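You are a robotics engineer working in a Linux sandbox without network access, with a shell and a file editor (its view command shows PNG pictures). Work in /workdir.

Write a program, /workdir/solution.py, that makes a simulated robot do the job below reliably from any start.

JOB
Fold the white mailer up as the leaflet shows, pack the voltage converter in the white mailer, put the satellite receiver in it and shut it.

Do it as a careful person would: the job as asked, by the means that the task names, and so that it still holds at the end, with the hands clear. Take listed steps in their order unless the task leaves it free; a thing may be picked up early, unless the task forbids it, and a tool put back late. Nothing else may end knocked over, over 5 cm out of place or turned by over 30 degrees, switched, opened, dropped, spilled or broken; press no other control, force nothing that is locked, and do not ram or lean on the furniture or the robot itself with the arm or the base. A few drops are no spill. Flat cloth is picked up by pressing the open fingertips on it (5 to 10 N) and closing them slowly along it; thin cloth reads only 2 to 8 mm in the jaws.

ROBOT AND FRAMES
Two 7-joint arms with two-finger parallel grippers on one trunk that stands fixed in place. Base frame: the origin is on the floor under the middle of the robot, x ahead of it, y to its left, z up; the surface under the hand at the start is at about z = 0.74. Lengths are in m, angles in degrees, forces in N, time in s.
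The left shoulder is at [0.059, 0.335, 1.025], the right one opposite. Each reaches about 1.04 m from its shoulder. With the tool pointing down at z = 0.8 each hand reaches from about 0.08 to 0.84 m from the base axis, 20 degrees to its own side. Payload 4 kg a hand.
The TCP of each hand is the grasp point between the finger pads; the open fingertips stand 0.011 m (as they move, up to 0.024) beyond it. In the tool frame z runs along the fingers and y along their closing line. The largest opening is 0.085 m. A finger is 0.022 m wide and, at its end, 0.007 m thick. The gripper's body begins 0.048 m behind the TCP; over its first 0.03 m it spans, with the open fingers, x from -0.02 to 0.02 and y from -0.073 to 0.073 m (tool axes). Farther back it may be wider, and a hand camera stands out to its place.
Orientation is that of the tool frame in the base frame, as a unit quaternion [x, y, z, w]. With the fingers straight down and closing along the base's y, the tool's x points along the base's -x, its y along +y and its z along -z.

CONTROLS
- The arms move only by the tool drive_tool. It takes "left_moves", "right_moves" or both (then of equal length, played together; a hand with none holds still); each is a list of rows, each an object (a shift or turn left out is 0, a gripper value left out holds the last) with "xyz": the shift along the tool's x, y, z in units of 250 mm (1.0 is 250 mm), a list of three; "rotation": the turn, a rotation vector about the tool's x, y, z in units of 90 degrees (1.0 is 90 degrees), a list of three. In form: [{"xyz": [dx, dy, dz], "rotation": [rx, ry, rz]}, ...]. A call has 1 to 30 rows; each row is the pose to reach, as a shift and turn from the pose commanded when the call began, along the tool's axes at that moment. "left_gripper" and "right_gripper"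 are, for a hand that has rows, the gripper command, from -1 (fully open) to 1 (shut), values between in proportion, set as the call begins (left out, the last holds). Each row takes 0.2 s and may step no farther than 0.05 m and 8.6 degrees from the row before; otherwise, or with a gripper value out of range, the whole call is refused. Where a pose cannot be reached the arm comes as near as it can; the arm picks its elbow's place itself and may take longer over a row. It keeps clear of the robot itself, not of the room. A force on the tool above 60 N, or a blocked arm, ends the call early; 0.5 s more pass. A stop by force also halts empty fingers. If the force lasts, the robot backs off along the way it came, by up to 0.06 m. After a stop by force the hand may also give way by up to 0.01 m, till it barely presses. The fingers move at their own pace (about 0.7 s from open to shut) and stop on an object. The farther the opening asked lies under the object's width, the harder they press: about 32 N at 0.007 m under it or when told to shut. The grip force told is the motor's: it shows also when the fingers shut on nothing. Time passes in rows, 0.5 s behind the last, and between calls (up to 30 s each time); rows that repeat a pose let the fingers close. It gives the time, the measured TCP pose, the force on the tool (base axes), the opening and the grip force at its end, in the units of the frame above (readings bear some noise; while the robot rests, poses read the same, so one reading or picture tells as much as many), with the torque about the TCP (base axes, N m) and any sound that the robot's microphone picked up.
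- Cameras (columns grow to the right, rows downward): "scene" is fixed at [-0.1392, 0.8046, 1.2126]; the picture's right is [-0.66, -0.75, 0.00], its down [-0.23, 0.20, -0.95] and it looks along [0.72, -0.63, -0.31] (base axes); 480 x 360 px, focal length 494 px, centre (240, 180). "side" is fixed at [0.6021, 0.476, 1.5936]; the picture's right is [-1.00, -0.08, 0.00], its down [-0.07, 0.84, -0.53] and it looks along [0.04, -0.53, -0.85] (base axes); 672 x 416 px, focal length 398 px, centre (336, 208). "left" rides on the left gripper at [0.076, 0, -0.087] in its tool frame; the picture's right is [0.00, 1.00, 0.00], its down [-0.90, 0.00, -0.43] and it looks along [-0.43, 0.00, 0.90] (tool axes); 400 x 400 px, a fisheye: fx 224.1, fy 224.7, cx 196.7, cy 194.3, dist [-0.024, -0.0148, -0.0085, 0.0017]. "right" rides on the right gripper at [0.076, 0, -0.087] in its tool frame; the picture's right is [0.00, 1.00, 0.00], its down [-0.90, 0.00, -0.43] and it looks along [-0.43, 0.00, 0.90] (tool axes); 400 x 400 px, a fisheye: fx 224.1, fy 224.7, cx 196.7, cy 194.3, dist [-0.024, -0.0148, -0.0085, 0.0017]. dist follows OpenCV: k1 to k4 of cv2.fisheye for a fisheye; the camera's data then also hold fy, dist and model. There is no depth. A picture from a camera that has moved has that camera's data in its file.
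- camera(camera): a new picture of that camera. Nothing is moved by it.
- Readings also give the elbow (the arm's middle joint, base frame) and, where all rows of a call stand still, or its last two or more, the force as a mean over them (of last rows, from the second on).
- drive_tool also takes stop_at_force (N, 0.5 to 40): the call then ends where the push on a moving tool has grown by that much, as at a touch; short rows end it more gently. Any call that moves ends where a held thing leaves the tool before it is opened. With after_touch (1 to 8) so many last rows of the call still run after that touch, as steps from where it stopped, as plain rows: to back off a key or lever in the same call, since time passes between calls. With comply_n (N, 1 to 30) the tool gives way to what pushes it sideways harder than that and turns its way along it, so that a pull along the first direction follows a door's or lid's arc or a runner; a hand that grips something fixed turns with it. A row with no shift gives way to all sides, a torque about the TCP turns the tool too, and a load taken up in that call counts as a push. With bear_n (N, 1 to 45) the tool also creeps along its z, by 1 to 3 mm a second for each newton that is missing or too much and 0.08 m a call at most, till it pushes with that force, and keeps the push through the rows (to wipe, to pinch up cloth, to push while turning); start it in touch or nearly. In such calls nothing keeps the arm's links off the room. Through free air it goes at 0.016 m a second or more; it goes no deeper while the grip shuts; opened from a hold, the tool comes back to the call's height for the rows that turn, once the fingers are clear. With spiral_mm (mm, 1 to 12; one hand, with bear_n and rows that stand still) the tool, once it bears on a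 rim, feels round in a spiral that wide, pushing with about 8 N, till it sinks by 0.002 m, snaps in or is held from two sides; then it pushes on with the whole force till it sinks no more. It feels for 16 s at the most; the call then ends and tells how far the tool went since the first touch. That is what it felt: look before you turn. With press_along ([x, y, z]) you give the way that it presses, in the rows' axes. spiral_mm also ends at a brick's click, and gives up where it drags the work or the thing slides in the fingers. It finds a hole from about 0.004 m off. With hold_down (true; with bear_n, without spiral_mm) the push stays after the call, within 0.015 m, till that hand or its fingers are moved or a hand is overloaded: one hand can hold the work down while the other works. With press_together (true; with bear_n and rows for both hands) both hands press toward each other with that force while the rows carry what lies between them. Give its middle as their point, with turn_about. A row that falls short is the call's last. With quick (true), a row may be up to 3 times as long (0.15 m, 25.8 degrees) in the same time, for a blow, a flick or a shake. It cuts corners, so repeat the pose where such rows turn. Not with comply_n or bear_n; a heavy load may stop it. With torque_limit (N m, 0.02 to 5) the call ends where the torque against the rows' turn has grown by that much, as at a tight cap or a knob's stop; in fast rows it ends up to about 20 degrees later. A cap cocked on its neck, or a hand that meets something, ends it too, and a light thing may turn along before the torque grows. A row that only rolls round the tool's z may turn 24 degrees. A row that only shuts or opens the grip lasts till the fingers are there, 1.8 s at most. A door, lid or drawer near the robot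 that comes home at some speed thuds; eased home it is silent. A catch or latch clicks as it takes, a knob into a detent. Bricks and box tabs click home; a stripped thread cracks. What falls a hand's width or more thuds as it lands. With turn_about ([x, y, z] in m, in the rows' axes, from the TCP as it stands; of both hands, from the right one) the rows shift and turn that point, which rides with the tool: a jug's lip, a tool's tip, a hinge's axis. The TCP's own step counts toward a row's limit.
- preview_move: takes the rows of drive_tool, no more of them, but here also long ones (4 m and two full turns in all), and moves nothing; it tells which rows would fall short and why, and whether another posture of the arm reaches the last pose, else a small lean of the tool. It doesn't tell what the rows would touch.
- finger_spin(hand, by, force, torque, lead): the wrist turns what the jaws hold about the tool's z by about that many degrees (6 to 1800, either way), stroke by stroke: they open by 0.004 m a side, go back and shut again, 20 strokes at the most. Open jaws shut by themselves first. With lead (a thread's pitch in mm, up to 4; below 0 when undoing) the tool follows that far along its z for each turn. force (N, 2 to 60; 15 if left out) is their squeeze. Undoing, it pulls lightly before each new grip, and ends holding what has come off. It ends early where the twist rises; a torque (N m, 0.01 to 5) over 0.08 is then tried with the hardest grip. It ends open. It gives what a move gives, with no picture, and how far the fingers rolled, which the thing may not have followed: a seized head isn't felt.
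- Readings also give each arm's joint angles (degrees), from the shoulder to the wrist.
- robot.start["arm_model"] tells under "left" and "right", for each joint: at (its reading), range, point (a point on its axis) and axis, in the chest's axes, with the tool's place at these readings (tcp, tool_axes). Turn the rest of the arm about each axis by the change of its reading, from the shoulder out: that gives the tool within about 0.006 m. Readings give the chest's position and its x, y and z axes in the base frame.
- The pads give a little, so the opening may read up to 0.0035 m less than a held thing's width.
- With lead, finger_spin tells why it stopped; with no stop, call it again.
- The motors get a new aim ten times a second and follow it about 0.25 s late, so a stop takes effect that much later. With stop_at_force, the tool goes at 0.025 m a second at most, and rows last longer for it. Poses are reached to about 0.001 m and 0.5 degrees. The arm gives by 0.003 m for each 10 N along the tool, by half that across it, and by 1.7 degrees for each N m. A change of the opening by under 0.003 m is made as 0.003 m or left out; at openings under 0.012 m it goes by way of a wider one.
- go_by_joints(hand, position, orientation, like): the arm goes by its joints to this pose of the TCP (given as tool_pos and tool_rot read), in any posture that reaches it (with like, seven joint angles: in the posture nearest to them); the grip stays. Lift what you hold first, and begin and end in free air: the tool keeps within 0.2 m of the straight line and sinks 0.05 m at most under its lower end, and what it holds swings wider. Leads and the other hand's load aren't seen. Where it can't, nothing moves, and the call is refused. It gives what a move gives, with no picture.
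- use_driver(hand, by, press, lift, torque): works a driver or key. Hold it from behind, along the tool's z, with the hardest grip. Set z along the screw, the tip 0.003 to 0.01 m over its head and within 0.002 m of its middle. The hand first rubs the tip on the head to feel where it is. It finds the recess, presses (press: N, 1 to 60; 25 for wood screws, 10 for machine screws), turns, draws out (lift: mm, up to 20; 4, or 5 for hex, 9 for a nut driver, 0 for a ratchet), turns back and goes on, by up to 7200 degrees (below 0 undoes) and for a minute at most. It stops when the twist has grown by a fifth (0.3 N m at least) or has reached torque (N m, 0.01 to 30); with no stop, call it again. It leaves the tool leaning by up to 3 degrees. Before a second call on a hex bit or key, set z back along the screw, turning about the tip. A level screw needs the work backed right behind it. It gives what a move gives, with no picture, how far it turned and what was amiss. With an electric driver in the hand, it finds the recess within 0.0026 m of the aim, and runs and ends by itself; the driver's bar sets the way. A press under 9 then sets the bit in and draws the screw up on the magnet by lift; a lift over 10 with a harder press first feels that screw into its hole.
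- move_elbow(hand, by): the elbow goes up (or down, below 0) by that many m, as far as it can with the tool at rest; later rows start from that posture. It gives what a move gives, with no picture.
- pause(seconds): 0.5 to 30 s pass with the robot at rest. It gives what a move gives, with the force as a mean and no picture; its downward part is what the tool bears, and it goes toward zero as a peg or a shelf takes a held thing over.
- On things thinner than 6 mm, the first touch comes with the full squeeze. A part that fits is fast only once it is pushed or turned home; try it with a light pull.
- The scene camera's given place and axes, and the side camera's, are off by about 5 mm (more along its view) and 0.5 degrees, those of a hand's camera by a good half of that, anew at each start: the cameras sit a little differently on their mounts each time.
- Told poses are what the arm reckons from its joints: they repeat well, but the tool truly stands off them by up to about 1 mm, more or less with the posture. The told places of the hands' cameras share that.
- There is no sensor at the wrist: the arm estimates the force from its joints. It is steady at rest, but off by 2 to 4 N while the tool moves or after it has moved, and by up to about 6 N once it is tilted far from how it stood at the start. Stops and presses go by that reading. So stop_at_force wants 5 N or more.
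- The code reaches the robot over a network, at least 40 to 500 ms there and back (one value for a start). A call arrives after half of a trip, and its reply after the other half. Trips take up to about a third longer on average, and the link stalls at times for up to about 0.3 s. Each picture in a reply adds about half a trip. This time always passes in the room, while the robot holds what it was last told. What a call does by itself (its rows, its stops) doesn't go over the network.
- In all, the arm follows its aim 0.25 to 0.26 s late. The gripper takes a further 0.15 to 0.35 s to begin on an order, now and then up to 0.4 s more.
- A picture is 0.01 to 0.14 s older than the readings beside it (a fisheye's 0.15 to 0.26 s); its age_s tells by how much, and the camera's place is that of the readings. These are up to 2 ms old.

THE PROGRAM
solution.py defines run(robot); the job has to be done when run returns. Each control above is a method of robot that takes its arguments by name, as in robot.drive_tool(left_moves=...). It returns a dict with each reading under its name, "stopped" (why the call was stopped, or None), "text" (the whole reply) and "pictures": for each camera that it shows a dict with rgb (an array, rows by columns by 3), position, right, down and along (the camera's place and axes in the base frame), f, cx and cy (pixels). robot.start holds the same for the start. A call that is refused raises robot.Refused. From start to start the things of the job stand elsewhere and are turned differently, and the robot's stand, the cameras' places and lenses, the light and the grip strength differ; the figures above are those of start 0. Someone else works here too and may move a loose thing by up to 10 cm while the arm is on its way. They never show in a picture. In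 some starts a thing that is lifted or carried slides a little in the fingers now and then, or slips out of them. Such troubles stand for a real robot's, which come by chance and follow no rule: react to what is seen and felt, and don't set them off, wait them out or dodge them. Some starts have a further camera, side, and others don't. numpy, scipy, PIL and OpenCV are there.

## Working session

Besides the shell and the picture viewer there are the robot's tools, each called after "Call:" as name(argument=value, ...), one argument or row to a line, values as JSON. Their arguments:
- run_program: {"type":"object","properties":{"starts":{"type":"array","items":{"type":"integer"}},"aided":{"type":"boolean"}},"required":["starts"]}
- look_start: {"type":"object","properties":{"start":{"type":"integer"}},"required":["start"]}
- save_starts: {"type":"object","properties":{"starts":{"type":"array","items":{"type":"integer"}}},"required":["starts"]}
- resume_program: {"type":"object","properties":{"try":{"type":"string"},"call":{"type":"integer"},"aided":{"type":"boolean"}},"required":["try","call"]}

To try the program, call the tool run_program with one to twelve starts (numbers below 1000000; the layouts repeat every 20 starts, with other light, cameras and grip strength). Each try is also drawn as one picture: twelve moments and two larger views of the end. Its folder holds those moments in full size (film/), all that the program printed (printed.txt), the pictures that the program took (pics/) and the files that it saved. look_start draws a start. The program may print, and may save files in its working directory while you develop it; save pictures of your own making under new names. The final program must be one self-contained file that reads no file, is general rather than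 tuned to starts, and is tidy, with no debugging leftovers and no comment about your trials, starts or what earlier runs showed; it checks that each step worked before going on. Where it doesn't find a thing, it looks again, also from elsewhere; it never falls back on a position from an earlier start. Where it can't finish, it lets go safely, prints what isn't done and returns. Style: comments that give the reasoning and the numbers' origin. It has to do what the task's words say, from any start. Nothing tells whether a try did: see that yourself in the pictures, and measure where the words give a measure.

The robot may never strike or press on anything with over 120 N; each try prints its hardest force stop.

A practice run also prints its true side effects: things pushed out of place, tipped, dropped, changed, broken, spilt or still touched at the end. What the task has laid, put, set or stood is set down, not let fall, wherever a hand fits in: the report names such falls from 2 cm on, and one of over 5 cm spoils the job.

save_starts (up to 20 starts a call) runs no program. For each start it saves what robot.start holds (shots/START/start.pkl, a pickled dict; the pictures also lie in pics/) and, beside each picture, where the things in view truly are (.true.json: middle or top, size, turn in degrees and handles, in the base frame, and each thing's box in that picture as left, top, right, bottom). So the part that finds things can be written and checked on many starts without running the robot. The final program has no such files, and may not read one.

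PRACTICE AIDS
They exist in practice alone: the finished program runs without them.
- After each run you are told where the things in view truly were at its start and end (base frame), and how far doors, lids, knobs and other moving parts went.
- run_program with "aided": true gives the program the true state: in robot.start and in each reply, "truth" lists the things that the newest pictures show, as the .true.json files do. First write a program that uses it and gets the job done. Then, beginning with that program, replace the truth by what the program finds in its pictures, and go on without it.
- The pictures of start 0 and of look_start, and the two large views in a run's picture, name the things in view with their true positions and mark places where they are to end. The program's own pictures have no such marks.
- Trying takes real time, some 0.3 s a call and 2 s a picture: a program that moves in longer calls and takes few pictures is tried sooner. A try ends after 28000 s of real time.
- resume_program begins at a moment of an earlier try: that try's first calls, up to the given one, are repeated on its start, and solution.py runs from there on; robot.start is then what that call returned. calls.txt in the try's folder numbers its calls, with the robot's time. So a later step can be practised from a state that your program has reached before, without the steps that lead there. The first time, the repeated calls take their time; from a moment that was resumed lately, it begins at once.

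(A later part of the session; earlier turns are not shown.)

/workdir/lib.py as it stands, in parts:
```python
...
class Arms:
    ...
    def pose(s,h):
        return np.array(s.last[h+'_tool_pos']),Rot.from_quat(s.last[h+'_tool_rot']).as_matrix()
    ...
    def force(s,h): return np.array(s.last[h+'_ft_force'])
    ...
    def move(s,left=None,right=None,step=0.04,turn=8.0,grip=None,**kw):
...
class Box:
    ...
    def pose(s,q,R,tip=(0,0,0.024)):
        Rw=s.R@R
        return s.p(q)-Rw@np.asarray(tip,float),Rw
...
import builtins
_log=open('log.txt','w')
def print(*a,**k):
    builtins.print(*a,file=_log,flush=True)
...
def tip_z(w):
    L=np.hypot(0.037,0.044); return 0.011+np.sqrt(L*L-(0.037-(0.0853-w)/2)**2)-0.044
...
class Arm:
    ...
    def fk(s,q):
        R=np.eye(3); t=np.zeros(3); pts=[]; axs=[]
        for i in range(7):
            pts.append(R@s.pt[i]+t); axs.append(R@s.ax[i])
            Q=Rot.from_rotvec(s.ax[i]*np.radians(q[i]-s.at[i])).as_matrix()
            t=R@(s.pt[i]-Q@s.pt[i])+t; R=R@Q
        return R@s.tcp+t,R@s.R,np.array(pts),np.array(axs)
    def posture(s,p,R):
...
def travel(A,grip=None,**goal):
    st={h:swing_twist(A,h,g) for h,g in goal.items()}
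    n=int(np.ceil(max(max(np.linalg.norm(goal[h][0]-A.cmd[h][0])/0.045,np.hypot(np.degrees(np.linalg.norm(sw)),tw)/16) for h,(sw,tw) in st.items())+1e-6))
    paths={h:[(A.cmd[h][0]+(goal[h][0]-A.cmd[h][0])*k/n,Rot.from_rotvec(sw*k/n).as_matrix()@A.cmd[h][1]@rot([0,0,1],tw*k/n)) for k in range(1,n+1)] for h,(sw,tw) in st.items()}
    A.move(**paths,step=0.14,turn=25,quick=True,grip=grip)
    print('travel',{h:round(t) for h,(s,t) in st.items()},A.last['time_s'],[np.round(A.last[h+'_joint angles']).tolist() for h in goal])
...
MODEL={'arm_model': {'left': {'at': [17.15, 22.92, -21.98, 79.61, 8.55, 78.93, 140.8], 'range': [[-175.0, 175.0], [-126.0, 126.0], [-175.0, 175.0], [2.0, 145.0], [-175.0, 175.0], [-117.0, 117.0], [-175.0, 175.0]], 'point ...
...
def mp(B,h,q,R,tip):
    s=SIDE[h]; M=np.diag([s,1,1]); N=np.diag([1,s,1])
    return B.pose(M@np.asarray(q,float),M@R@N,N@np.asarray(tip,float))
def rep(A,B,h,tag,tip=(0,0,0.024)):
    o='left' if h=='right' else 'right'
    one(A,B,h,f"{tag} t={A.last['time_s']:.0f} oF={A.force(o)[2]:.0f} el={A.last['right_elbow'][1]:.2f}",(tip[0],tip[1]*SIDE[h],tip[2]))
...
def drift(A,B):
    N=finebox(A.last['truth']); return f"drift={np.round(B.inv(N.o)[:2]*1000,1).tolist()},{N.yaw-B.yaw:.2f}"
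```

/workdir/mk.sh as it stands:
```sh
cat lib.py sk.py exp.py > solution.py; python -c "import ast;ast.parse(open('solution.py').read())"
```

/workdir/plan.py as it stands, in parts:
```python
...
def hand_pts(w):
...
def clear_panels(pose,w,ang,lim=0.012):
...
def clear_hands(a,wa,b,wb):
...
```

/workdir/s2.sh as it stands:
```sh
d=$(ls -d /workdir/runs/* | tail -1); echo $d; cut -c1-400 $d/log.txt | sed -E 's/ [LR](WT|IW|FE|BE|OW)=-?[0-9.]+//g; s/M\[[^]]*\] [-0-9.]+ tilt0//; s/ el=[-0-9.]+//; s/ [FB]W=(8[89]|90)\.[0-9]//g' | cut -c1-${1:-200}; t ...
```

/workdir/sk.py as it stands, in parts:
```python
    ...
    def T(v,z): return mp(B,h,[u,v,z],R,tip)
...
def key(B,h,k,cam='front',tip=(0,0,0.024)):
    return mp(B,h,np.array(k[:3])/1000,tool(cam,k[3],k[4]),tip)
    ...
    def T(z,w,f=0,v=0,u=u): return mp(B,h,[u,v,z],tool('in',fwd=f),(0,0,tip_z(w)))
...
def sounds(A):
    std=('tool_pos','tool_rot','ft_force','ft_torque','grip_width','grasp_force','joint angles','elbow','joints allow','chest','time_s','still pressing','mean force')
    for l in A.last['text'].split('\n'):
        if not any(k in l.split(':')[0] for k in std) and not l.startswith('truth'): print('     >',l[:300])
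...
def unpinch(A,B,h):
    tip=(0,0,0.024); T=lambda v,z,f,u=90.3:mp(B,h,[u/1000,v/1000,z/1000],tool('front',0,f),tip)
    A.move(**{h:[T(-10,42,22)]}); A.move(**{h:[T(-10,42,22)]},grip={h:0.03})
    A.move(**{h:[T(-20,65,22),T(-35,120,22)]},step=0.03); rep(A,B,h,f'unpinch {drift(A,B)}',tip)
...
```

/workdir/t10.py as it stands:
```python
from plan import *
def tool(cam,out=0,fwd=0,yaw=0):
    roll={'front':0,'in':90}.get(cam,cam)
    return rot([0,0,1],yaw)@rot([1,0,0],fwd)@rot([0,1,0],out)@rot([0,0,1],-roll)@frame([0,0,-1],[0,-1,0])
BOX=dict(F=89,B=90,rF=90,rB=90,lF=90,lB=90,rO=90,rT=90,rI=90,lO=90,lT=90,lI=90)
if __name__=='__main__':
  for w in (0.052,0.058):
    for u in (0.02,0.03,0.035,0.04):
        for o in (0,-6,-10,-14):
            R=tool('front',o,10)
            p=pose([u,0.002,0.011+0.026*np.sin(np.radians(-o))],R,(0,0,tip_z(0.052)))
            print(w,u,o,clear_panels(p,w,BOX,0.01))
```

View /workdir/runs/060_start4/film.png

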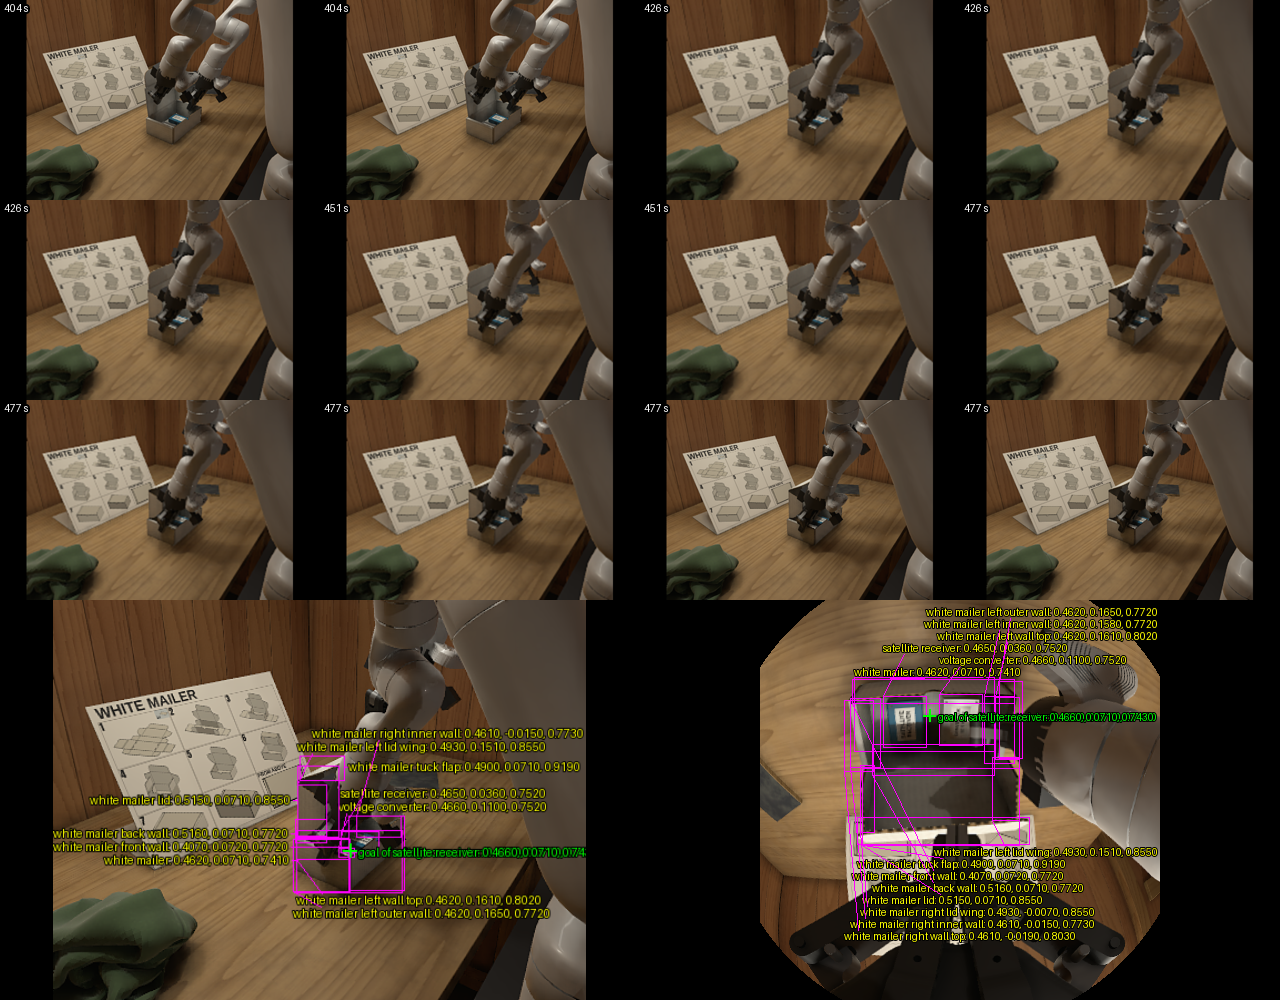

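```bash
cd /workdir && cat > t13.py <<'E'
from t10 import *
def sind(a): return np.sin(np.radians(a))
def cosd(a): return np.cos(np.radians(a))
def flap_pt(th,ph,r=54.5,n=0):
    a=th+ph
    return 54-104.5*sind(th)-r*sind(a)+n*cosd(a),62.5+104.5*cosd(th)+r*cosd(a)+n*sind(a)
M=np.diag([-1,1,1]); N=np.diag([1,-1,1])
def L(q,R): return pose(M@np.array(q)/1000,M@R@N,(0,0,0.024))
def Rr(q,R): return pose(np.array(q)/1000,R,(0,0,0.024))
a={**BOX,'rW':97,'lW':97,'L':-2,'T':110}
for out in (40,50,60):
  for fwd in (0,-10):
    for yaw in (15,25,35):
      for u in (0,20):
        R=tool('front',out,fwd,yaw)
        p=L((u,70,35),R)
        X=np.vstack([hand_pts(0)[k] for k in('pad+','pad-')])@p[1].T+p[0]
        c=X[X[:,1]<X[:,1].min()+0.0005].mean(0)
        v=70-(X[:,1].min()*1000-55.5)
        p=L((u,v,35),R); wr=p[0]-p[1][:,2]*0.31
        print(out,fwd,yaw,u,'v',round(v,1),'contact',np.round(c[[0,2]]*1000),clear_panels(p,0,a,0.015),'wrist',np.round(wr*1000))
E
python t13.py
```

```text
40 0 15 0 v 67.7 contact [ 3. 40.] B:pad-=0.4 B:spring+=1.0 L:pad-=4.8 L:base=-9.7 T:base=1.7 lO:base=12.9 lT:base=14.0 lW:base2=-5.4 wrist [-207.  123.  291.]
40 0 15 20 v 67.7 contact [-17.  40.] B:pad-=0.4 B:spring+=1.0 L:pad-=4.8 L:base=-9.7 T:base=1.4 lW:base=-5.2 wrist [-227.  123.  291.]
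40 0 25 0 v 68.0 contact [ 1. 40.] B:pad-=1.0 B:back-=4.9 L:pad-=7.5 L:base=-4.8 T:base=5.4 lW:cam=3.5 wrist [-195.  159.  291.]
40 0 25 20 v 68.0 contact [-19.  40.] B:pad-=1.0 B:back-=4.9 L:pad-=7.5 L:base=-4.8 T:base=6.0 lW:base=4.3 wrist [-215.  159.  291.]
40 0 35 0 v 67.9 contact [-1. 40.] B:pad-=0.6 B:back-=5.2 L:pad-=9.7 L:base=-0.1 T:base=14.5 lW:cam=5.7 wrist [-176.  191.  291.]
40 0 35 20 v 67.9 contact [-21.  40.] B:pad-=0.6 B:back-=5.2 L:pad-=9.7 L:base=-0.1 T:base=14.5 lW:base=12.9 wrist [-196.  191.  291.]
40 -10 15 0 v 66.7 contact [ 3. 42.] B:pad-=0.2 B:spring+=5.3 L:pad-=7.5 L:base=2.6 T:cam=4.7 lW:cam=-5.3 wrist [-196.  165.  287.]
40 -10 15 20 v 66.7 contact [-17.  42.] B:pad-=0.2 B:spring+=5.3 L:pad-=7.5 L:base=2.6 T:base=13.3 lW:base=7.2 wrist [-216.  165.  287.]
40 -10 25 0 v 67.1 contact [ 1. 42.] B:pad-=0.2 B:back-=7.1 L:pad-=9.5 L:cam=1.1 T:cam=12.2 lW:cam=-3.1 wrist [-176.  198.  287.]
40 -10 25 20 v 67.1 contact [-19.  42.] B:pad-=0.2 B:back-=7.1 L:pad-=9.5 L:spring-=6.6 lW:cam=13.8 wrist [-196.  198.  287.]
40 -10 35 0 v 67.1 contact [-1. 42.] B:pad-=0.4 B:back-=7.0 L:pad-=11.0 L:cam=-1.4 lW:cam=-1.5 wrist [-150.  227.  287.]
40 -10 35 20 v 67.1 contact [-21.  42.] B:pad-=0.4 B:back-=7.0 L:pad-=11.0 L:spring-=10.0 wrist [-170.  227.  287.]
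50 0 15 0 v 67.4 contact [ 2. 41.] B:pad-=0.2 B:spring-=0.8 L:pad-=6.4 L:base=-6.6 T:base=13.3 lO:base=6.2 lT:base=8.2 lI:base=10.4 lB:base=8.1 lW:base=-0.2 wrist [-247.  134.  250.]
50 0 15 20 v 67.4 contact [-18.  41.] B:pad-=0.2 B:spring-=0.8 L:pad-=6.4 L:base=-6.6 lO:spring+=12.5 lT:spring+=11.4 lI:spring+=12.3 lB:spring+=11.9 lW:base=-4.9 wrist [-267.  134.  250.]
50 0 25 0 v 67.6 contact [-0. 41.] B:pad-=0.7 B:back-=6.0 L:pad-=9.7 L:base=0.1 lW:base=12.8 wrist [-232.  176.  250.]
50 0 25 20 v 67.6 contact [-20.  41.] B:pad-=0.7 B:back-=6.0 L:pad-=9.7 L:base=0.1 lW:base=4.8 wrist [-252.  176.  250.]
50 0 35 0 v 67.4 contact [-2. 41.] B:pad-=0.2 B:back-=6.5 L:pad-=12.0 L:base=8.0 wrist [-210.  214.  250.]
50 0 35 20 v 67.4 contact [-22.  41.] B:pad-=0.2 B:back-=6.5 L:pad-=12.0 L:base=8.0 lW:base=13.2 wrist [-230.  214.  250.]
50 -10 15 0 v 66.3 contact [-1. 39.] B:pad-=0.1 B:spring+=4.8 L:pad-=8.6 L:spring-=3.8 lO:base=10.9 lT:base=12.9 lB:base=12.9 lW:cam=7.9 wrist [-237.  169.  246.]
50 -10 15 20 v 66.3 contact [-21.  39.] B:pad-=0.1 B:spring+=4.8 L:pad-=8.6 L:spring-=3.8 lW:base=7.0 wrist [-257.  169.  246.]
50 -10 25 0 v 66.6 contact [ 0. 43.] B:pad-=0.7 B:back-=7.6 L:pad-=10.9 L:spring-=8.1 lW:cam=8.9 wrist [-216.  208.  246.]
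50 -10 25 20 v 66.6 contact [-20.  43.] B:pad-=0.7 B:back-=7.6 L:pad-=10.9 L:spring-=8.1 wrist [-236.  208.  246.]
50 -10 35 0 v 66.5 contact [-2. 43.] B:pad-=0.3 B:back-=8.1 L:pad-=12.5 L:back-=11.4 lW:cam=13.3 wrist [-188.  244.  246.]
50 -10 35 20 v 66.5 contact [-22.  43.] B:pad-=0.3 B:back-=8.1 L:pad-=12.5 L:back-=11.4 wrist [-208.  244.  246.]
60 0 15 0 v 67.2 contact [ 1. 41.] B:pad-=0.3 B:spring-=0.6 L:pad-=8.5 L:base=-3.5 lO:base=5.4 lT:base=6.5 lI:base=7.7 lB:base=5.0 lW:base=0.3 wrist [-279.  142.  202.]
60 0 15 20 v 67.2 contact [-19.  41.] B:pad-=0.3 B:spring-=0.6 L:pad-=8.5 L:base=-2.9 lO:spring+=10.7 lT:spring+=10.9 lI:spring+=11.9 lB:spring+=9.8 lW:base=-2.8 wrist [-299.  142.  202.]
60 0 25 0 v 67.2 contact [-1. 41.] B:pad-=0.3 B:spring-=6.4 L:pad-=12.1 L:spring-=5.6 lW:base=13.1 wrist [-262.  189.  202.]
60 0 25 20 v 67.2 contact [-21.  41.] B:pad-=0.3 B:spring-=6.4 L:pad-=12.1 L:spring-=5.6 lW:base=5.6 wrist [-282.  189.  202.]
60 0 35 0 v 66.8 contact [-3. 41.] B:pad-=0.3 B:back-=7.8 L:pad-=14.4 L:spring-=11.1 wrist [-237.  233.  202.]
60 0 35 20 v 66.8 contact [-23.  41.] B:pad-=0.3 B:back-=7.8 L:pad-=14.4 L:spring-=11.1 wrist [-257.  233.  202.]
60 -10 15 0 v 66.1 contact [-3. 37.] B:pad-=0.1 B:spring+=4.2 L:pad-=10.2 L:spring-=4.4 lO:base=8.5 lT:base=10.5 lI:base=12.1 lB:base=8.8 lW:base=8.3 wrist [-272.  169.  199.]
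60 -10 15 20 v 66.1 contact [-23.  37.] B:pad-=0.1 B:spring+=4.2 L:pad-=10.2 L:spring-=4.4 lO:spring+=13.6 lT:spring+=14.2 lI:spring+=14.5 lB:spring+=12.4 lW:base=7.7 wrist [-292.  169.  199.]
60 -10 25 0 v 66.0 contact [-0. 43.] B:pad-=0.2 B:back-=8.3 L:pad-=12.5 L:spring-=9.5 wrist [-250.  215.  199.]
60 -10 25 20 v 66.0 contact [-20.  43.] B:pad-=0.2 B:back-=8.3 L:pad-=12.5 L:spring-=9.5 wrist [-270.  215.  199.]
60 -10 35 0 v 65.7 contact [-2. 43.] B:pad-=0.6 B:back-=9.0 L:pad-=14.0 L:back-=12.5 wrist [-220.  255.  199.]
60 -10 35 20 v 65.7 contact [-22.  43.] B:pad-=0.6 B:back-=9.0 L:pad-=14.0 L:back-=12.5 wrist [-240.  255.  199.]
```

```bash
cd /workdir && cat > t14.py <<'E'
exec(open('lib.py').read().replace("_log=open('log.txt','w')","import sys;_log=sys.stdout"))
B=Box(0.461,0.0712,-90.3)
for o,f,y in ((50,-10,25),(50,-10,15),(40,-10,25),(60,-10,25),(45,-15,10),(45,-20,0),(0,22,0)):
    p=mp(B,'left',[0.01,0.067,0.035],tool('front',o,f,y),(0,0,0.024))
    q=Arm(MODEL,'left').posture(*p); print(o,f,y,np.round(q),Arm(MODEL,'left').fk(q)[2][3])
E
python t14.py
```

```text
50 -10 25 [  -8.   68.  -25.   67.  -22.   74. -155.] [0.4452 0.3926 1.1824]
50 -10 15 [ -12.   65.  -25.   78.  -27.   63. -155.] [0.4299 0.4139 1.2073]
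40 -10 25 [  -5.   64.  -25.   70.  -15.   70. -161.] [0.4339 0.3676 1.2144]
60 -10 25 [ -11.   74.  -25.   64.  -28.   79. -150.] [0.4548 0.4136 1.1443]
45 -15 10 [ -10.   63.  -25.   78.  -25.   61. -165.] [0.4261 0.403  1.2194]
45 -20 0 [-12.  62. -25.  83. -29.  57. 189.] [0.4196 0.4155 1.2262]
0 22 0 [ 19.  42. -25. 110.  70.  31.  83.] [0.3254 0.246  1.3406]
```

```bash
cd /workdir && sed -i "s/for out in (40,50,60)/for out in (35,50)/; s/for fwd in (0,-10)/for fwd in (-10,-15,-20)/; s/for yaw in (15,25,35)/for yaw in (0,10,20)/; s/for u in (0,20)/for u in (10,)/; s/tool('front',out/tool(180,out/" t13.py && python t13.py; sed -i "s/tool('front',o/tool(180,o/" t14.py; python t14.py
```

```text
35 -10 0 10 v 67.1 contact [-16.  32.] B:pad-=0.3 B:spring-=-1.0 L:pad+=5.2 L:base=-8.2 T:mount=-9.0 lO:coup-=6.4 lT:coup-=7.3 lI:coup-=8.3 lB:coup-=7.2 lW:mount=-14.2 wrist [-202.  115.  304.]
35 -10 10 10 v 66.6 contact [-10.  38.] B:pad+=0.1 B:spring-=2.2 L:pad+=6.1 L:mount=-13.4 T:mount=-4.0 lW:mount=-13.5 wrist [-190.  147.  304.]
35 -10 20 10 v 67.2 contact [-7. 41.] B:pad+=0.7 B:back+=6.6 L:pad+=8.0 L:mount=-7.8 T:mount=0.9 lW:mount=-7.7 wrist [-174.  177.  304.]
35 -15 0 10 v 67.3 contact [-16.  33.] B:pad-=0.6 B:spring-=0.4 L:pad+=7.5 L:mount=-13.2 T:mount=-8.0 lO:coup-=9.1 lT:coup-=10.1 lI:coup-=11.0 lB:coup-=9.8 lW:mount=-14.8 wrist [-202.  138.  299.]
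35 -15 10 10 v 66.1 contact [-12.  38.] B:pad-=0.0 B:spring-=4.4 L:pad+=7.5 L:mount=-10.4 T:mount=-4.7 lW:mount=-10.3 wrist [-186.  169.  299.]
35 -15 20 10 v 66.6 contact [-7. 42.] B:pad+=0.5 B:back+=7.5 L:pad+=9.1 L:mount=-1.3 T:mount=2.4 lW:mount=0.2 wrist [-166.  199.  299.]
35 -20 0 10 v 67.4 contact [-16.  35.] B:pad-=0.9 B:spring-=2.9 L:pad+=9.5 L:mount=-11.6 T:mount=-7.2 lO:coup-=11.8 lT:coup-=12.7 lI:coup-=13.7 lB:coup-=12.2 lW:mount=-11.4 wrist [-202.  161.  292.]
35 -20 10 10 v 66.1 contact [-14.  37.] B:pad-=0.3 B:spring-=7.2 L:pad+=9.2 L:mount=-2.5 T:mount=1.3 lW:mount=-2.7 wrist [-182.  192.  292.]
35 -20 20 10 v 66.0 contact [-7. 43.] B:pad+=0.4 B:back+=8.4 L:pad+=10.0 L:mount=7.0 T:mount=10.1 lW:mount=9.2 wrist [-158.  219.  292.]
50 -10 0 10 v 67.4 contact [-15.  31.] B:pad-=0.4 B:spring-=-3.9 L:pad+=5.4 L:base=-8.5 T:base=11.8 lO:coup-=1.8 lT:base=6.0 lI:coup-=5.7 lB:coup-=1.8 lW:base=-8.5 wrist [-266.  105.  246.]
50 -10 10 10 v 66.4 contact [-12.  37.] B:pad-=0.1 B:spring-=1.4 L:pad+=7.3 L:base=1.6 lO:base=9.9 lT:base=10.7 lB:base=14.2 lW:base=1.8 wrist [-255.  148.  246.]
50 -10 20 10 v 66.5 contact [-9. 43.] B:pad+=0.2 B:back+=7.4 L:pad+=9.8 L:spring+=5.9 lW:mount=12.6 wrist [-238.  189.  246.]
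50 -15 0 10 v 67.7 contact [-15.  32.] B:pad-=0.3 B:spring-=-2.0 L:pad+=7.8 L:base=-3.9 lO:coup-=2.9 lT:base=7.2 lI:coup-=6.8 lB:coup-=2.9 lW:base=-3.9 wrist [-266.  123.  242.]
50 -15 10 10 v 66.7 contact [-17.  32.] B:pad-=0.5 B:spring-=3.5 L:pad+=9.3 L:spring-=4.3 lO:base=12.1 lT:base=13.2 lW:base=6.9 wrist [-252.  166.  242.]
50 -15 20 10 v 65.8 contact [-12.  40.] B:pad+=0.1 B:back+=8.3 L:pad+=10.5 L:spring+=8.3 lW:mount=12.3 wrist [-231.  206.  242.]
50 -20 0 10 v 67.9 contact [-15.  33.] B:pad-=0.2 B:spring-=-0.3 L:pad+=9.9 L:base=0.1 lO:coup-=4.0 lT:base=8.6 lI:coup-=7.8 lB:coup-=4.0 lW:base=0.0 wrist [-266.  141.  237.]
50 -20 10 10 v 66.9 contact [-17.  33.] B:pad-=0.4 B:spring-=5.4 L:pad+=11.0 L:spring-=6.5 lO:base=14.5 lW:mount=7.7 wrist [-249.  184.  237.]
50 -20 20 10 v 65.5 contact [-13.  39.] B:pad-=0.0 B:back-=9.0 L:pad+=11.3 L:spring+=11.3 lW:mount=14.3 wrist [-225.  222.  237.]
50 -10 25 [ -8.  68. -25.  67. -22.  74.  25.] [0.4452 0.3926 1.1824]
50 -10 15 [-12.  65. -25.  78. -27.  63.  25.] [0.4299 0.4139 1.2073]
40 -10 25 [ -5.  64. -25.  70. -15.  70.  19.] [0.4339 0.3676 1.2144]
60 -10 25 [-11.  74. -25.  64. -28.  79.  30.] [0.4548 0.4136 1.1443]
45 -15 10 [-10.  63. -25.  78. -25.  61.  15.] [0.4261 0.403  1.2194]
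45 -20 0 [-12.  62. -25.  83. -29.  57.   9.] [0.4196 0.4155 1.2262]
0 22 0 [ 19.  42. -25. 110.  70.  31. -97.] [0.3254 0.246  1.3406]
```

```bash
cd /workdir && cat >> sk.py <<'E'
def corner_key(th,ph,f,r=28,u=-5,o=15,n=1.5):
    v,z=flap_pt(th,ph,r,n)
    if th+ph<90+f:
        v,z=flap_pt(th,ph,r+22,n); return (u,v+11*cosd(f),z+11*sind(f),o,f)
    return (u,v-11*cosd(f),z-11*sind(f),o,f)
E
cat > exp.py <<'E'
def run(robot):
    A=Arms(robot); B=Box(0.461,0.0712,-90.3)
    h='right'; go=lambda P,**k:A.move(**{h:[key(B,h,q) for q in P]},**k)
    go([(60,-25,230,20,20)])
    unpinch(A,B,'left')
    tip=(0,0,0.024); R=tool(180,50,-15,20); T=lambda u,v,z,R=R:mp(B,'left',np.array([u,v,z])/1000,R,tip)
    travel(A,left=T(190,0,140,tool(60,25,10)),grip={'left':0})
    travel(A,left=T(150,110,90))
    A.move(left=[T(40,90,45),T(10,72,35)],step=0.03); A.move(left=[T(10,66.3,35)],step=0.003); rep(A,B,'left','stop '+drift(A,B))
    k=corner_key(0,63,20)
    go([(k[0],k[1],k[2]+25,15,20),k],step=0.03); rep(A,B,h,'touch')
    for th,ph in ((0,80),(0,100),(0,116),(10,120),(20,120),(35,120),(50,120),(60,120),(66,120),(70,119)):
        k=corner_key(th,ph,20)
        go([k],step=0.008); rep(A,B,h,f'{th},{ph} {np.round(k[1:3])} {drift(A,B)} LF={np.round(B.R.T@A.force("left"),1)}'); sounds(A)
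    go([(k[0],k[1]-14,k[2],15,20)],step=0.004); rep(A,B,h,'back'); sounds(A)
    go([(k[0],k[1]-25,k[2]+60,15,20)],step=0.02); rep(A,B,h,'up'); sounds(A)
E
./mk.sh
```

```text
(no output)
```

Call:
resume_program(
  try="060_start4",
  call=251,
  aided=true,
)

```text
start 4: the program ran to its end; ended at 506 s after 21 calls; force stops 0; side effects: none; picture: runs/061_start4/film.png
truly, at the start (base frame, m): white mailer middle [0.368, 0.089, 0.741], turned -97.0 degrees; voltage converter middle [0.596, -0.269, 0.761], turned 116.0 degrees; white mailer inside top [0.372, 0.088, 0.743], turned -97.0 degrees; satellite receiver middle [0.512, -0.311, 0.761], turned 116.0 degrees; small work board middle [0.554, -0.29, 0.746], turned 116.0 degrees; white mailer back wall middle [0.452, 0.078, 0.741], turned to -0.0 degrees (shut 90.0, open 0.0); white mailer lid middle [0.534, 0.068, 0.741], turned to -0.0 degrees (shut 90.0, open 0.0); white mailer left back ear middle [0.464, 0.192, 0.741], turned to 0.0 degrees (shut 90.0, open 0.0); white mailer right back ear middle [0.437, -0.034, 0.741], turned to 0.0 degrees (shut 90.0, open 0.0); white mailer left lid wing middle [0.547, 0.172, 0.741], turned to 0.0 degrees (shut 90.0, open 0.0); white mailer right lid wing middle [0.522, -0.035, 0.741], turned to 0.0 degrees (shut 90.0, open 0.0); white mailer left outer wall middle [0.383, 0.212, 0.741], turned to -0.0 degrees (shut 90.0, open 0.0); white mailer right outer wall middle [0.353, -0.034, 0.741], turned to -0.0 degrees (shut 90.0, open 0.0); white mailer tuck flap middle [0.613, 0.059, 0.741], turned to -0.0 degrees (shut 90.0, open 0.0); white mailer front wall middle [0.285, 0.099, 0.741], turned to 0.0 degrees (shut 90.0, open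 0.0); white mailer left wall top middle [0.387, 0.246, 0.741], turned to 0.0 degrees (shut 90.0, open 0.0)
truly, at the end (base frame, m): white mailer middle [0.46, 0.072, 0.741], turned -90.0 degrees; voltage converter middle [0.462, 0.111, 0.752], turned 180.0 degrees; white mailer inside top [0.464, 0.072, 0.743], turned -90.0 degrees; satellite receiver middle [0.462, 0.037, 0.752], turned -180.0 degrees; white mailer back wall middle [0.514, 0.072, 0.772], turned to 90.6 degrees (shut 90.0, open 0.0); white mailer tuck flap middle [0.441, 0.072, 0.894], turned to 68.8 degrees (shut 90.0, open 0.0); white mailer lid middle [0.49, 0.072, 0.85], turned to 25.2 degrees (shut 90.0, open 0.0); white mailer left inner wall middle [0.46, 0.158, 0.772], turned to 88.7 degrees (shut 90.0, open 0.0); white mailer left lid wing middle [0.47, 0.151, 0.84], turned to 96.0 degrees (shut 90.0, open 0.0); white mailer left wall top middle [0.46, 0.162, 0.802], turned to 90.6 degrees (shut 90.0, open 0.0); white mailer left outer wall middle [0.46, 0.165, 0.772], turned to 89.5 degrees (shut 90.0, open 0.0); white mailer front wall middle [0.406, 0.072, 0.772], turned to 89.6 degrees (shut 90.0, open 0.0); white mailer left front ear middle [0.43, 0.162, 0.771], turned to 89.5 degrees (shut 90.0, open 0.0); white mailer right lid wing middle [0.47, -0.007, 0.84], turned to 98.1 degrees (shut 90.0, open 0.0); white mailer right inner wall middle [0.46, -0.015, 0.773], turned to 94.6 degrees (shut 90.0, open 0.0); white mailer right wall top middle [0.46, -0.019, 0.803], turned to 84.7 degrees (shut 90.0, open 0.0)
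truly, parts that move: white mailer back wall turns from 90 (shut) to 0 (open) degrees: -0 at the start, -0 to 90.9 on the way, 90.6 at the end; white mailer lid turns from 90 (shut) to 0 (open) degrees: -0 at the start, -1.5 to 55.9 on the way, 25.2 at the end; white mailer left back ear turns from 90 (shut) to 0 (open) degrees: 0 at the start, 0 to 89.6 on the way, 89.5 at the end; white mailer right back ear turns from 90 (shut) to 0 (open) degrees: 0 at the start, 0 to 0 on the way, 0 at the end; white mailer left lid wing turns from 90 (shut) to 0 (open) degrees: 0 at the start, 0 to 96.1 on the way, 96 at the end; white mailer right lid wing turns from 90 (shut) to 0 (open) degrees: 0 at the start, 0 to 98.2 on the way, 98.1 at the end; white mailer left outer wall turns from 90 (shut) to 0 (open) degrees: -0 at the start, -0 to 90 on the way, 89.5 at the end; white mailer right outer wall turns from 90 (shut) to 0 (open) degrees: -0 at the start, -0 to 89.6 on the way, 89.6 at the end
```

```bash
cd /workdir && ./s2.sh 220
```

```text
/workdir/runs/061_start4
[4] unpinch drift=[0.1, -4.9],-0.02 t=482 oF=-1 tip=[-91.2, -36.7, 115.8] F=[0.1, 1.1, -0.6]  LLW=96.0 TF=63.3 L=1.1 RLW=98.1
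travel {'left': -63} 484.1 [[-55.0, 39.0, -65.0, 117.0, 18.0, 35.0, 109.0]]
travel {'left': -119} 486.6 [[-14.0, 68.0, -11.0, 52.0, -28.0, 97.0, 26.0]]
[8] stop drift=[0.1, -4.9],-0.02 t=490 oF=-0 tip=[-9.9, 64.6, 30.8] F=[1.5, 0.5, 1.0]  L=1.1 LLW=96.0 TF=63.3 RLW=98.1
[9] touch t=491 oF=1 tip=[-5.2, 20.6, 194.5] F=[-1.8, -3.2, 1.5]  TF=63.3 L=1.1 LLW=96.0 RLW=98.1
[10] 0,80 [ 15. 181.] drift=[0.1, -4.9],-0.02 LF=[1.5 0.8 1.2] t=492 oF=1 tip=[-5.1, 15.1, 180.9] F=[-2.9, -2.1, 3.9]  TF=77.5 L=1.8 LLW=96.0 RLW=98.1
     > hardest press of base, trunk or arm so far: 56 N
     > stops so far: 2
[11] 0,100 [ 15. 164.] drift=[0.1, -4.9],-0.02 LF=[1.6 0.8 1.2] t=493 oF=1 tip=[-5.1, 14.2, 163.5] F=[-2.4, -1.8, 3.2]  TF=100.3 L=2.2 LLW=96.0 RLW=98.1
     > hardest press of base, trunk or arm so far: 56 N
     > stops so far: 2
[12] 0,116 [ 18. 152.] drift=[0.1, -4.9],-0.02 LF=[1.5 0.7 1.2] t=494 oF=1 tip=[-5.3, 18.1, 155.2] F=[0.4, -4.7, 8.2]  TF=115.9 L=1.7 LLW=96.0 RLW=98.1
     > hardest press of base, trunk or arm so far: 56 N
     > stops so far: 2
[13] 10,120 [  3. 145.] drift=[0.1, -4.9],-0.02 LF=[1.5 0.8 1.2] t=496 oF=1 tip=[-5.3, 3.6, 150.6] F=[-0.6, -2.8, 10.3]  TF=115.9 L=10.5 LLW=96.0 RLW=98.1
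     > hardest press of base, trunk or arm so far: 56 N
     > stops so far: 2
[14] 20,120 [-11. 136.] drift=[0.1, -4.9],-0.02 LF=[1.5 0.8 1.2] t=497 oF=1 tip=[-5.5, -11.7, 142.9] F=[1.7, -5.4, 11.0]  TF=115.9 L=20.0 LLW=96.0 RLW=98.1
     > hardest press of base, trunk or arm so far: 56 N
     > stops so far: 2
[15] 35,120 [-29. 120.] drift=[-0.4, -1.1],0.05 LF=[1.6 1.1 1. ] t=498 oF=1 tip=[-5.7, -30.8, 121.9] F=[-1.4, -6.1, 6.6]  TF=115.9 L=32.2 LLW=96.0 RLW=98.1
     > hardest press of base, trunk or arm so far: 56 N
     > stops so far: 2
[16] 50,120 [-43.  99.] drift=[-0.7, -0.0],0.30 LF=[1.8 1.9 0.3] t=500 oF=0 tip=[-5.0, -43.8, 99.3] F=[-1.7, -5.3, 4.3]  TF=115.9 L=39.3 RLW=98.1 LLW=96.0
     > hardest press of base, trunk or arm so far: 56 N
     > stops so far: 2
[17] 60,120 [-48.  83.] drift=[-0.7, -0.0],0.30 LF=[1.8 1.9 0.5] t=501 oF=0 tip=[-4.5, -50.0, 82.9] F=[-1.9, -4.6, 3.8]  TF=115.9 L=47.0 RLW=98.1 LLW=96.0
     > hardest press of base, trunk or arm so far: 56 N
     > stops so far: 2
[18] 66,120 [-50.  73.] drift=[-0.7, -0.0],0.30 LF=[1.8 1.8 0.5] t=502 oF=0 tip=[-4.7, -51.5, 73.9] F=[-0.7, -5.7, 2.4]  TF=115.9 L=52.4 RLW=98.1 LLW=96.0
     > hardest press of base, trunk or arm so far: 56 N
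     > stops so far: 2
[19] 70,119 [-52.  67.] drift=[-0.7, -0.0],0.30 LF=[1.7 2.3 0.4] t=503 oF=0 tip=[-4.7, -52.7, 66.8] F=[-0.6, -4.2, 2.7]  TF=115.9 L=55.9 RLW=98.1 LLW=96.0
     > hardest press of base, trunk or arm so far: 56 N
     > stops so far: 2
[20] back t=504 oF=-0 tip=[-5.0, -66.2, 66.3] F=[-0.3, -1.2, 0.2]  L=25.2 TF=68.8 LLW=96.0 RLW=98.1
     > hardest press of base, trunk or arm so far: 56 N
     > stops so far: 2
[21] up t=506 oF=0 tip=[-5.0, -76.6, 126.7] F=[0.5, -1.9, -0.7]  TF=68.8 L=25.2 LLW=96.0 RLW=98.1
     > hardest press of base, trunk or arm so far: 56 N
     > stops so far: 2
272 505.6 s drive_tool
```

```bash
cd /workdir && cat > t15.py <<'E'
from t10 import *
def sind(a): return np.sin(np.radians(a))
def cosd(a): return np.cos(np.radians(a))
def flap_pt(th,ph,r=54.5,n=0):
    a=th+ph
    return 54-104.5*sind(th)-r*sind(a)+n*cosd(a),62.5+104.5*cosd(th)+r*cosd(a)+n*sind(a)
M=np.diag([-1,1,1]); N=np.diag([1,-1,1])
def L(q,R): return pose(M@np.array(q)/1000,M@R@N,(0,0,0.024))
stop=L((10,66.3,35),tool(180,50,-15,20)); w=0.04
for th,ph,f in ((0,63,-15),(0,90,-15),(0,115,-15),(15,116,-15),(30,116,-15),(45,116,0),(60,116,14),(70,116,24)):
    v,z=flap_pt(th,ph,30,1.5)
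    r=pose(np.array([0,v,z])/1000,tool('in',0,f),(0,-w/2,tip_z(w)))
    rear=(r[0]+r[1]@[0,w/2,tip_z(w)])*1000
    gap=(rear[1]-54)*cosd(th)+(rear[2]-62.5)*sind(th)-1.5
    a={**BOX,'rW':97,'lW':97,'L':th,'T':ph}
    print(th,ph,round(v),round(z),np.round(rear[1:]),round(gap,1),'R:',clear_panels(r,w,a,0.008),'| L:',clear_hands(r,w,stop,0))
E
python t15.py
```

```text
0 63 28 182 [ 67. 172.] 11.1 R: T:pad-=-1.3 | L: 39(pad+,coup+)
0 90 24 168 [ 63. 158.] 7.1 R: L:pad+=7.1 T:pad-=0.5 | L: 32(pad+,coup+)
0 115 26 156 [ 65. 145.] 9.3 R: T:pad-=0.9 | L: 26(pad+,coup+)
15 116 3 145 [ 42. 135.] 5.5 R: L:pad+=5.6 T:pad-=0.9 | L: 36(coup+,coup+)
30 116 -16 129 [ 22. 119.] -0.8 R: L:pad+=-0.7 T:pad-=0.6 T:back-=6.1 | L: 34(fol+,coup+)
45 116 -31 109 [  9. 109.] -0.8 R: L:pad+=-0.7 T:pad-=0.6 T:back-=6.1 | L: 55(fol+,coup+)
60 116 -40 85 [-1. 95.] -1.3 R: L:pad+=-1.3 T:pad-=0.5 T:back-=6.0 | L: 67(pad+,spring+)
70 116 -43 68 [-6. 85.] -1.3 R: F:pad-=4.9 L:pad+=-1.3 T:pad-=0.5 T:back-=6.0 | L: 69(pad+,spring+)
```

```bash
cd /workdir && sed -i "s/'still pressing','mean force')/'still pressing','mean force','hardest press','stops so far')/" sk.py && cat > exp.py <<'E'
def run(robot):
    A=Arms(robot); B=Box(0.461,0.0712,-90.3)
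    h='right'; w=0.04
    def F(th,ph,f,dz=0):
        v,z=flap_pt(th,ph,30,1.5)
        return B.pose(np.array([0,v,z+dz])/1000,tool('in',0,f),(0,-w/2,tip_z(w)))
    def Lid(th,f,w,r=64,n=1.5):
        return B.pose(np.array([0,54-r*sind(th)+n*cosd(th),62.5+r*cosd(th)+n*sind(th)])/1000,tool('in',0,f),(0,w/2,tip_z(w)))
    def R(tag): rep(A,B,h,f'{tag} w={A.last["right_grip_width"]} {drift(A,B)} LF={np.round(B.R.T@A.force("left"),1)}',(0,-w/2,tip_z(w))); sounds(A)
    travel(A,right=F(0,63,-15,45),grip={h:w})
    A.move(right=[F(0,63,-15,5)],step=0.02); R('over')
    for k in ((0,90,-15),(0,116,-15),(15,119,-15),(30,119,-15),(45,119,0),(60,119,14),(65,119,19),(70,119,24)):
        A.move(right=[F(*k)],step=0.008); R(k)
    w=0.055
    A.move(right=[Lid(70,24,0.04),Lid(72,18,w),Lid(74,12,w)],grip={h:w}); R(74)
    for th,f in ((80,0),(85,-5),(90,-5),(93,-5),(96,-5)):
        A.move(right=[Lid(th,f,w)],step=0.004); R(th)
    A.move(right=[Lid(80,-5,w)],step=0.004); R('off')
    A.move(right=[Lid(60,-5,w,100)],step=0.02); R('off')
E
./mk.sh
```

```text
(no output)
```

Call:
resume_program(
  try="061_start4",
  call=259,
  aided=true,
)

```text
start 4: the program ran to its end; ended at 512 s after 18 calls; force stops 0; side effects: none; picture: runs/062_start4/film.png
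truly, at the start (base frame, m): white mailer middle [0.368, 0.089, 0.741], turned -97.0 degrees; voltage converter middle [0.596, -0.269, 0.761], turned 116.0 degrees; white mailer inside top [0.372, 0.088, 0.743], turned -97.0 degrees; satellite receiver middle [0.512, -0.311, 0.761], turned 116.0 degrees; small work board middle [0.554, -0.29, 0.746], turned 116.0 degrees; white mailer back wall middle [0.452, 0.078, 0.741], turned to -0.0 degrees (shut 90.0, open 0.0); white mailer lid middle [0.534, 0.068, 0.741], turned to -0.0 degrees (shut 90.0, open 0.0); white mailer left back ear middle [0.464, 0.192, 0.741], turned to 0.0 degrees (shut 90.0, open 0.0); white mailer right back ear middle [0.437, -0.034, 0.741], turned to 0.0 degrees (shut 90.0, open 0.0); white mailer left lid wing middle [0.547, 0.172, 0.741], turned to 0.0 degrees (shut 90.0, open 0.0); white mailer right lid wing middle [0.522, -0.035, 0.741], turned to 0.0 degrees (shut 90.0, open 0.0); white mailer left outer wall middle [0.383, 0.212, 0.741], turned to -0.0 degrees (shut 90.0, open 0.0); white mailer right outer wall middle [0.353, -0.034, 0.741], turned to -0.0 degrees (shut 90.0, open 0.0); white mailer tuck flap middle [0.613, 0.059, 0.741], turned to -0.0 degrees (shut 90.0, open 0.0); white mailer front wall middle [0.285, 0.099, 0.741], turned to 0.0 degrees (shut 90.0, open 0.0); white mailer left wall top middle [0.387, 0.246, 0.741], turned to 0.0 degrees (shut 90.0, open 0.0)
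truly, at the end (base frame, m): white mailer middle [0.457, 0.072, 0.741], turned -90.0 degrees; voltage converter middle [0.462, 0.111, 0.752], turned 179.0 degrees; satellite receiver middle [0.461, 0.036, 0.752], turned 180.0 degrees; white mailer back wall middle [0.511, 0.072, 0.772], turned to 91.2 degrees (shut 90.0, open 0.0); white mailer lid middle [0.458, 0.072, 0.8], turned to 91.3 degrees (shut 90.0, open 0.0); white mailer left lid wing middle [0.459, 0.152, 0.778], turned to 96.0 degrees (shut 90.0, open 0.0); white mailer left inner wall middle [0.458, 0.158, 0.772], turned to 88.7 degrees (shut 90.0, open 0.0); white mailer left wall top middle [0.458, 0.162, 0.802], turned to 90.6 degrees (shut 90.0, open 0.0); white mailer front wall middle [0.403, 0.073, 0.772], turned to 89.2 degrees (shut 90.0, open 0.0); white mailer left outer wall middle [0.458, 0.166, 0.772], turned to 89.5 degrees (shut 90.0, open 0.0); white mailer tuck flap middle [0.406, 0.072, 0.771], turned to 88.2 degrees (shut 90.0, open 0.0); white mailer right back ear middle [0.486, -0.018, 0.77], turned to 89.5 degrees (shut 90.0, open 0.0); white mailer right wall top middle [0.457, -0.018, 0.803], turned to 84.7 degrees (shut 90.0, open 0.0); white mailer left front ear middle [0.427, 0.162, 0.771], turned to 89.5 degrees (shut 90.0, open 0.0); white mailer right lid wing middle [0.458, -0.007, 0.778], turned to 98.1 degrees (shut 90.0, open 0.0); white mailer right inner wall middle [0.457, -0.014, 0.773], turned to 94.6 degrees (shut 90.0, open 0.0)
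truly, parts that move: white mailer back wall turns from 90 (shut) to 0 (open) degrees: -0 at the start, -0 to 91.3 on the way, 91.2 at the end; white mailer lid turns from 90 (shut) to 0 (open) degrees: -0 at the start, -0 to 91.3 on the way, 91.3 at the end; white mailer left back ear turns from 90 (shut) to 0 (open) degrees: 0 at the start, 0 to 0 on the way, 0 at the end; white mailer right back ear turns from 90 (shut) to 0 (open) degrees: 0 at the start, 0 to 89.5 on the way, 89.5 at the end; white mailer left lid wing turns from 90 (shut) to 0 (open) degrees: 0 at the start, 0 to 96.1 on the way, 96 at the end; white mailer right lid wing turns from 90 (shut) to 0 (open) degrees: 0 at the start, 0 to 98.2 on the way, 98.1 at the end; white mailer left outer wall turns from 90 (shut) to 0 (open) degrees: -0 at the start, -0 to 90 on the way, 89.5 at the end; white mailer right outer wall turns from 90 (shut) to 0 (open) degrees: -0 at the start, -0 to 89.6 on the way, 89.6 at the end
```

```bash
cd /workdir && ./s2.sh 220
```

```text
/workdir/runs/062_start4
travel {'right': 97} 491.9 [[35.0, 58.0, -8.0, 26.0, -3.0, 108.0, 49.0]]
[2] over w=0.04 drift=[0.1, -4.9],-0.02 LF=[1.5 0.7 1.3] t=493 oF=1 tip=[-0.2, 27.8, 186.4] F=[-1.1, 1.4, 2.1]  TF=63.3 L=1.1 LLW=96.0 RLW=98.1
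[3] (0, 90, -15) w=0.0404 drift=[0.1, -4.9],-0.02 LF=[1.4 0.7 1.4] t=494 oF=1 tip=[-0.1, 23.9, 169.6] F=[-2.1, -1.6, 4.6]  TF=84.7 L=1.2 LLW=96.0 RLW=98.1
[4] (0, 116, -15) w=0.0404 drift=[0.1, -4.9],-0.02 LF=[1.4 0.7 1.4] t=495 oF=1 tip=[0.0, 26.1, 157.9] F=[-2.8, -2.5, 7.6]  TF=111.0 L=0.7 LLW=96.0 RLW=98.1
[5] (15, 119, -15) w=0.0408 drift=[0.1, -4.9],-0.02 LF=[1.5 0.6 1.4] t=497 oF=1 tip=[0.1, 4.2, 147.5] F=[0.2, -1.3, 8.1]  TF=115.9 L=13.3 RLW=98.1 LLW=96.0
[6] (30, 119, -15) w=0.0415 drift=[0.3, -3.0],0.30 LF=[1.4 0.7 1.4] t=498 oF=1 tip=[0.3, -14.3, 131.8] F=[-0.8, -3.6, 8.3]  TF=115.9 L=22.1 RLW=98.1 LLW=96.0
[7] (45, 119, 0) w=0.042 drift=[-0.5, 0.0],-0.27 LF=[1.4 0.8 1.1] t=500 oF=1 tip=[-0.7, -29.4, 109.4] F=[-2.3, -3.6, 6.3]  TF=115.9 BW=91.3 L=39.7 RLW=98.1 LLW=96.0
[8] (60, 119, 14) w=0.0424 drift=[-0.5, 0.0],-0.27 LF=[1.3 2.3 1.4] t=501 oF=1 tip=[-0.3, -38.7, 86.7] F=[-1.1, -3.5, 5.3]  TF=115.9 BW=91.3 L=55.1 RLW=98.1 LLW=96.0
[9] (65, 119, 19) w=0.042 drift=[-0.5, 0.0],-0.27 LF=[1.4 2.5 1.4] t=502 oF=1 tip=[-0.4, -40.5, 78.4] F=[-1.6, -3.0, 3.6]  TF=115.9 BW=91.2 L=60.6 RLW=98.1 LLW=96.0
[10] (70, 119, 24) w=0.042 drift=[-0.5, 0.0],-0.27 LF=[1.3 2.7 1.3] t=503 oF=1 tip=[-0.4, -41.8, 69.6] F=[-0.7, -3.4, 3.2]  TF=115.9 BW=91.3 L=66.0 RLW=98.1 LLW=96.0
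[11] 74 w=0.0559 drift=[-0.4, -2.0],-0.27 LF=[1.3 0.4 1.1] t=504 oF=1 tip=[0.4, -59.6, 71.3] F=[-0.7, -1.8, 4.2]  TF=103.9 BW=91.3 L=68.7 RLW=98.1 LLW=96.0
[12] 80 w=0.0556 drift=[-0.4, -3.0],-0.27 LF=[1.3 1.  0.9] t=505 oF=1 tip=[0.4, -63.6, 76.2] F=[0.6, -1.4, 4.0]  BW=91.3 TF=100.9 L=75.6 RLW=98.1 LLW=96.0
[13] 85 w=0.0556 drift=[-0.7, -3.9],-0.03 LF=[1.8 0.8 0.7] t=506 oF=1 tip=[-0.2, -65.0, 75.7] F=[-0.4, -2.4, 4.7]  BW=91.3 L=81.3 TF=97.3 RLW=98.1 LLW=96.0
[14] 90 w=0.0559 drift=[-0.7, -3.9],-0.03 LF=[1.8 0.9 0.7] t=507 oF=1 tip=[-0.3, -65.2, 70.8] F=[0.1, -1.7, 5.5]  BW=91.2 L=86.5 TF=93.0 RLW=98.1 LLW=96.0
[15] 93 w=0.0556 drift=[-0.7, -3.9],-0.03 LF=[1.8 0.8 0.6] t=508 oF=1 tip=[-0.3, -65.8, 66.3] F=[-0.6, -2.6, 4.3]  BW=91.2 L=91.3 TF=88.2 LLW=96.0 RLW=98.1
[16] 96 w=0.0564 drift=[-0.7, -3.9],-0.03 LF=[1.8 0.8 0.6] t=509 oF=1 tip=[-0.3, -63.9, 65.1] F=[-0.4, -2.2, 5.7]  BW=91.2 L=91.3 TF=88.2 LLW=96.0 RLW=98.1
[17] off w=0.0556 drift=[-0.7, -3.9],-0.03 LF=[1.8 0.8 0.6] t=510 oF=1 tip=[-0.2, -63.7, 80.7] F=[0.1, -1.5, 0.8]  BW=91.2 L=91.3 TF=88.2 LLW=96.0 RLW=98.1
[18] off w=0.0556 drift=[-0.7, -3.9],-0.03 LF=[1.8 0.8 0.6] t=512 oF=1 tip=[0.0, -87.0, 118.7] F=[-2.7, 0.5, -0.2]  BW=91.2 L=91.3 LLW=96.0 TF=88.2 RLW=98.1
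277 511.8 s drive_tool
```

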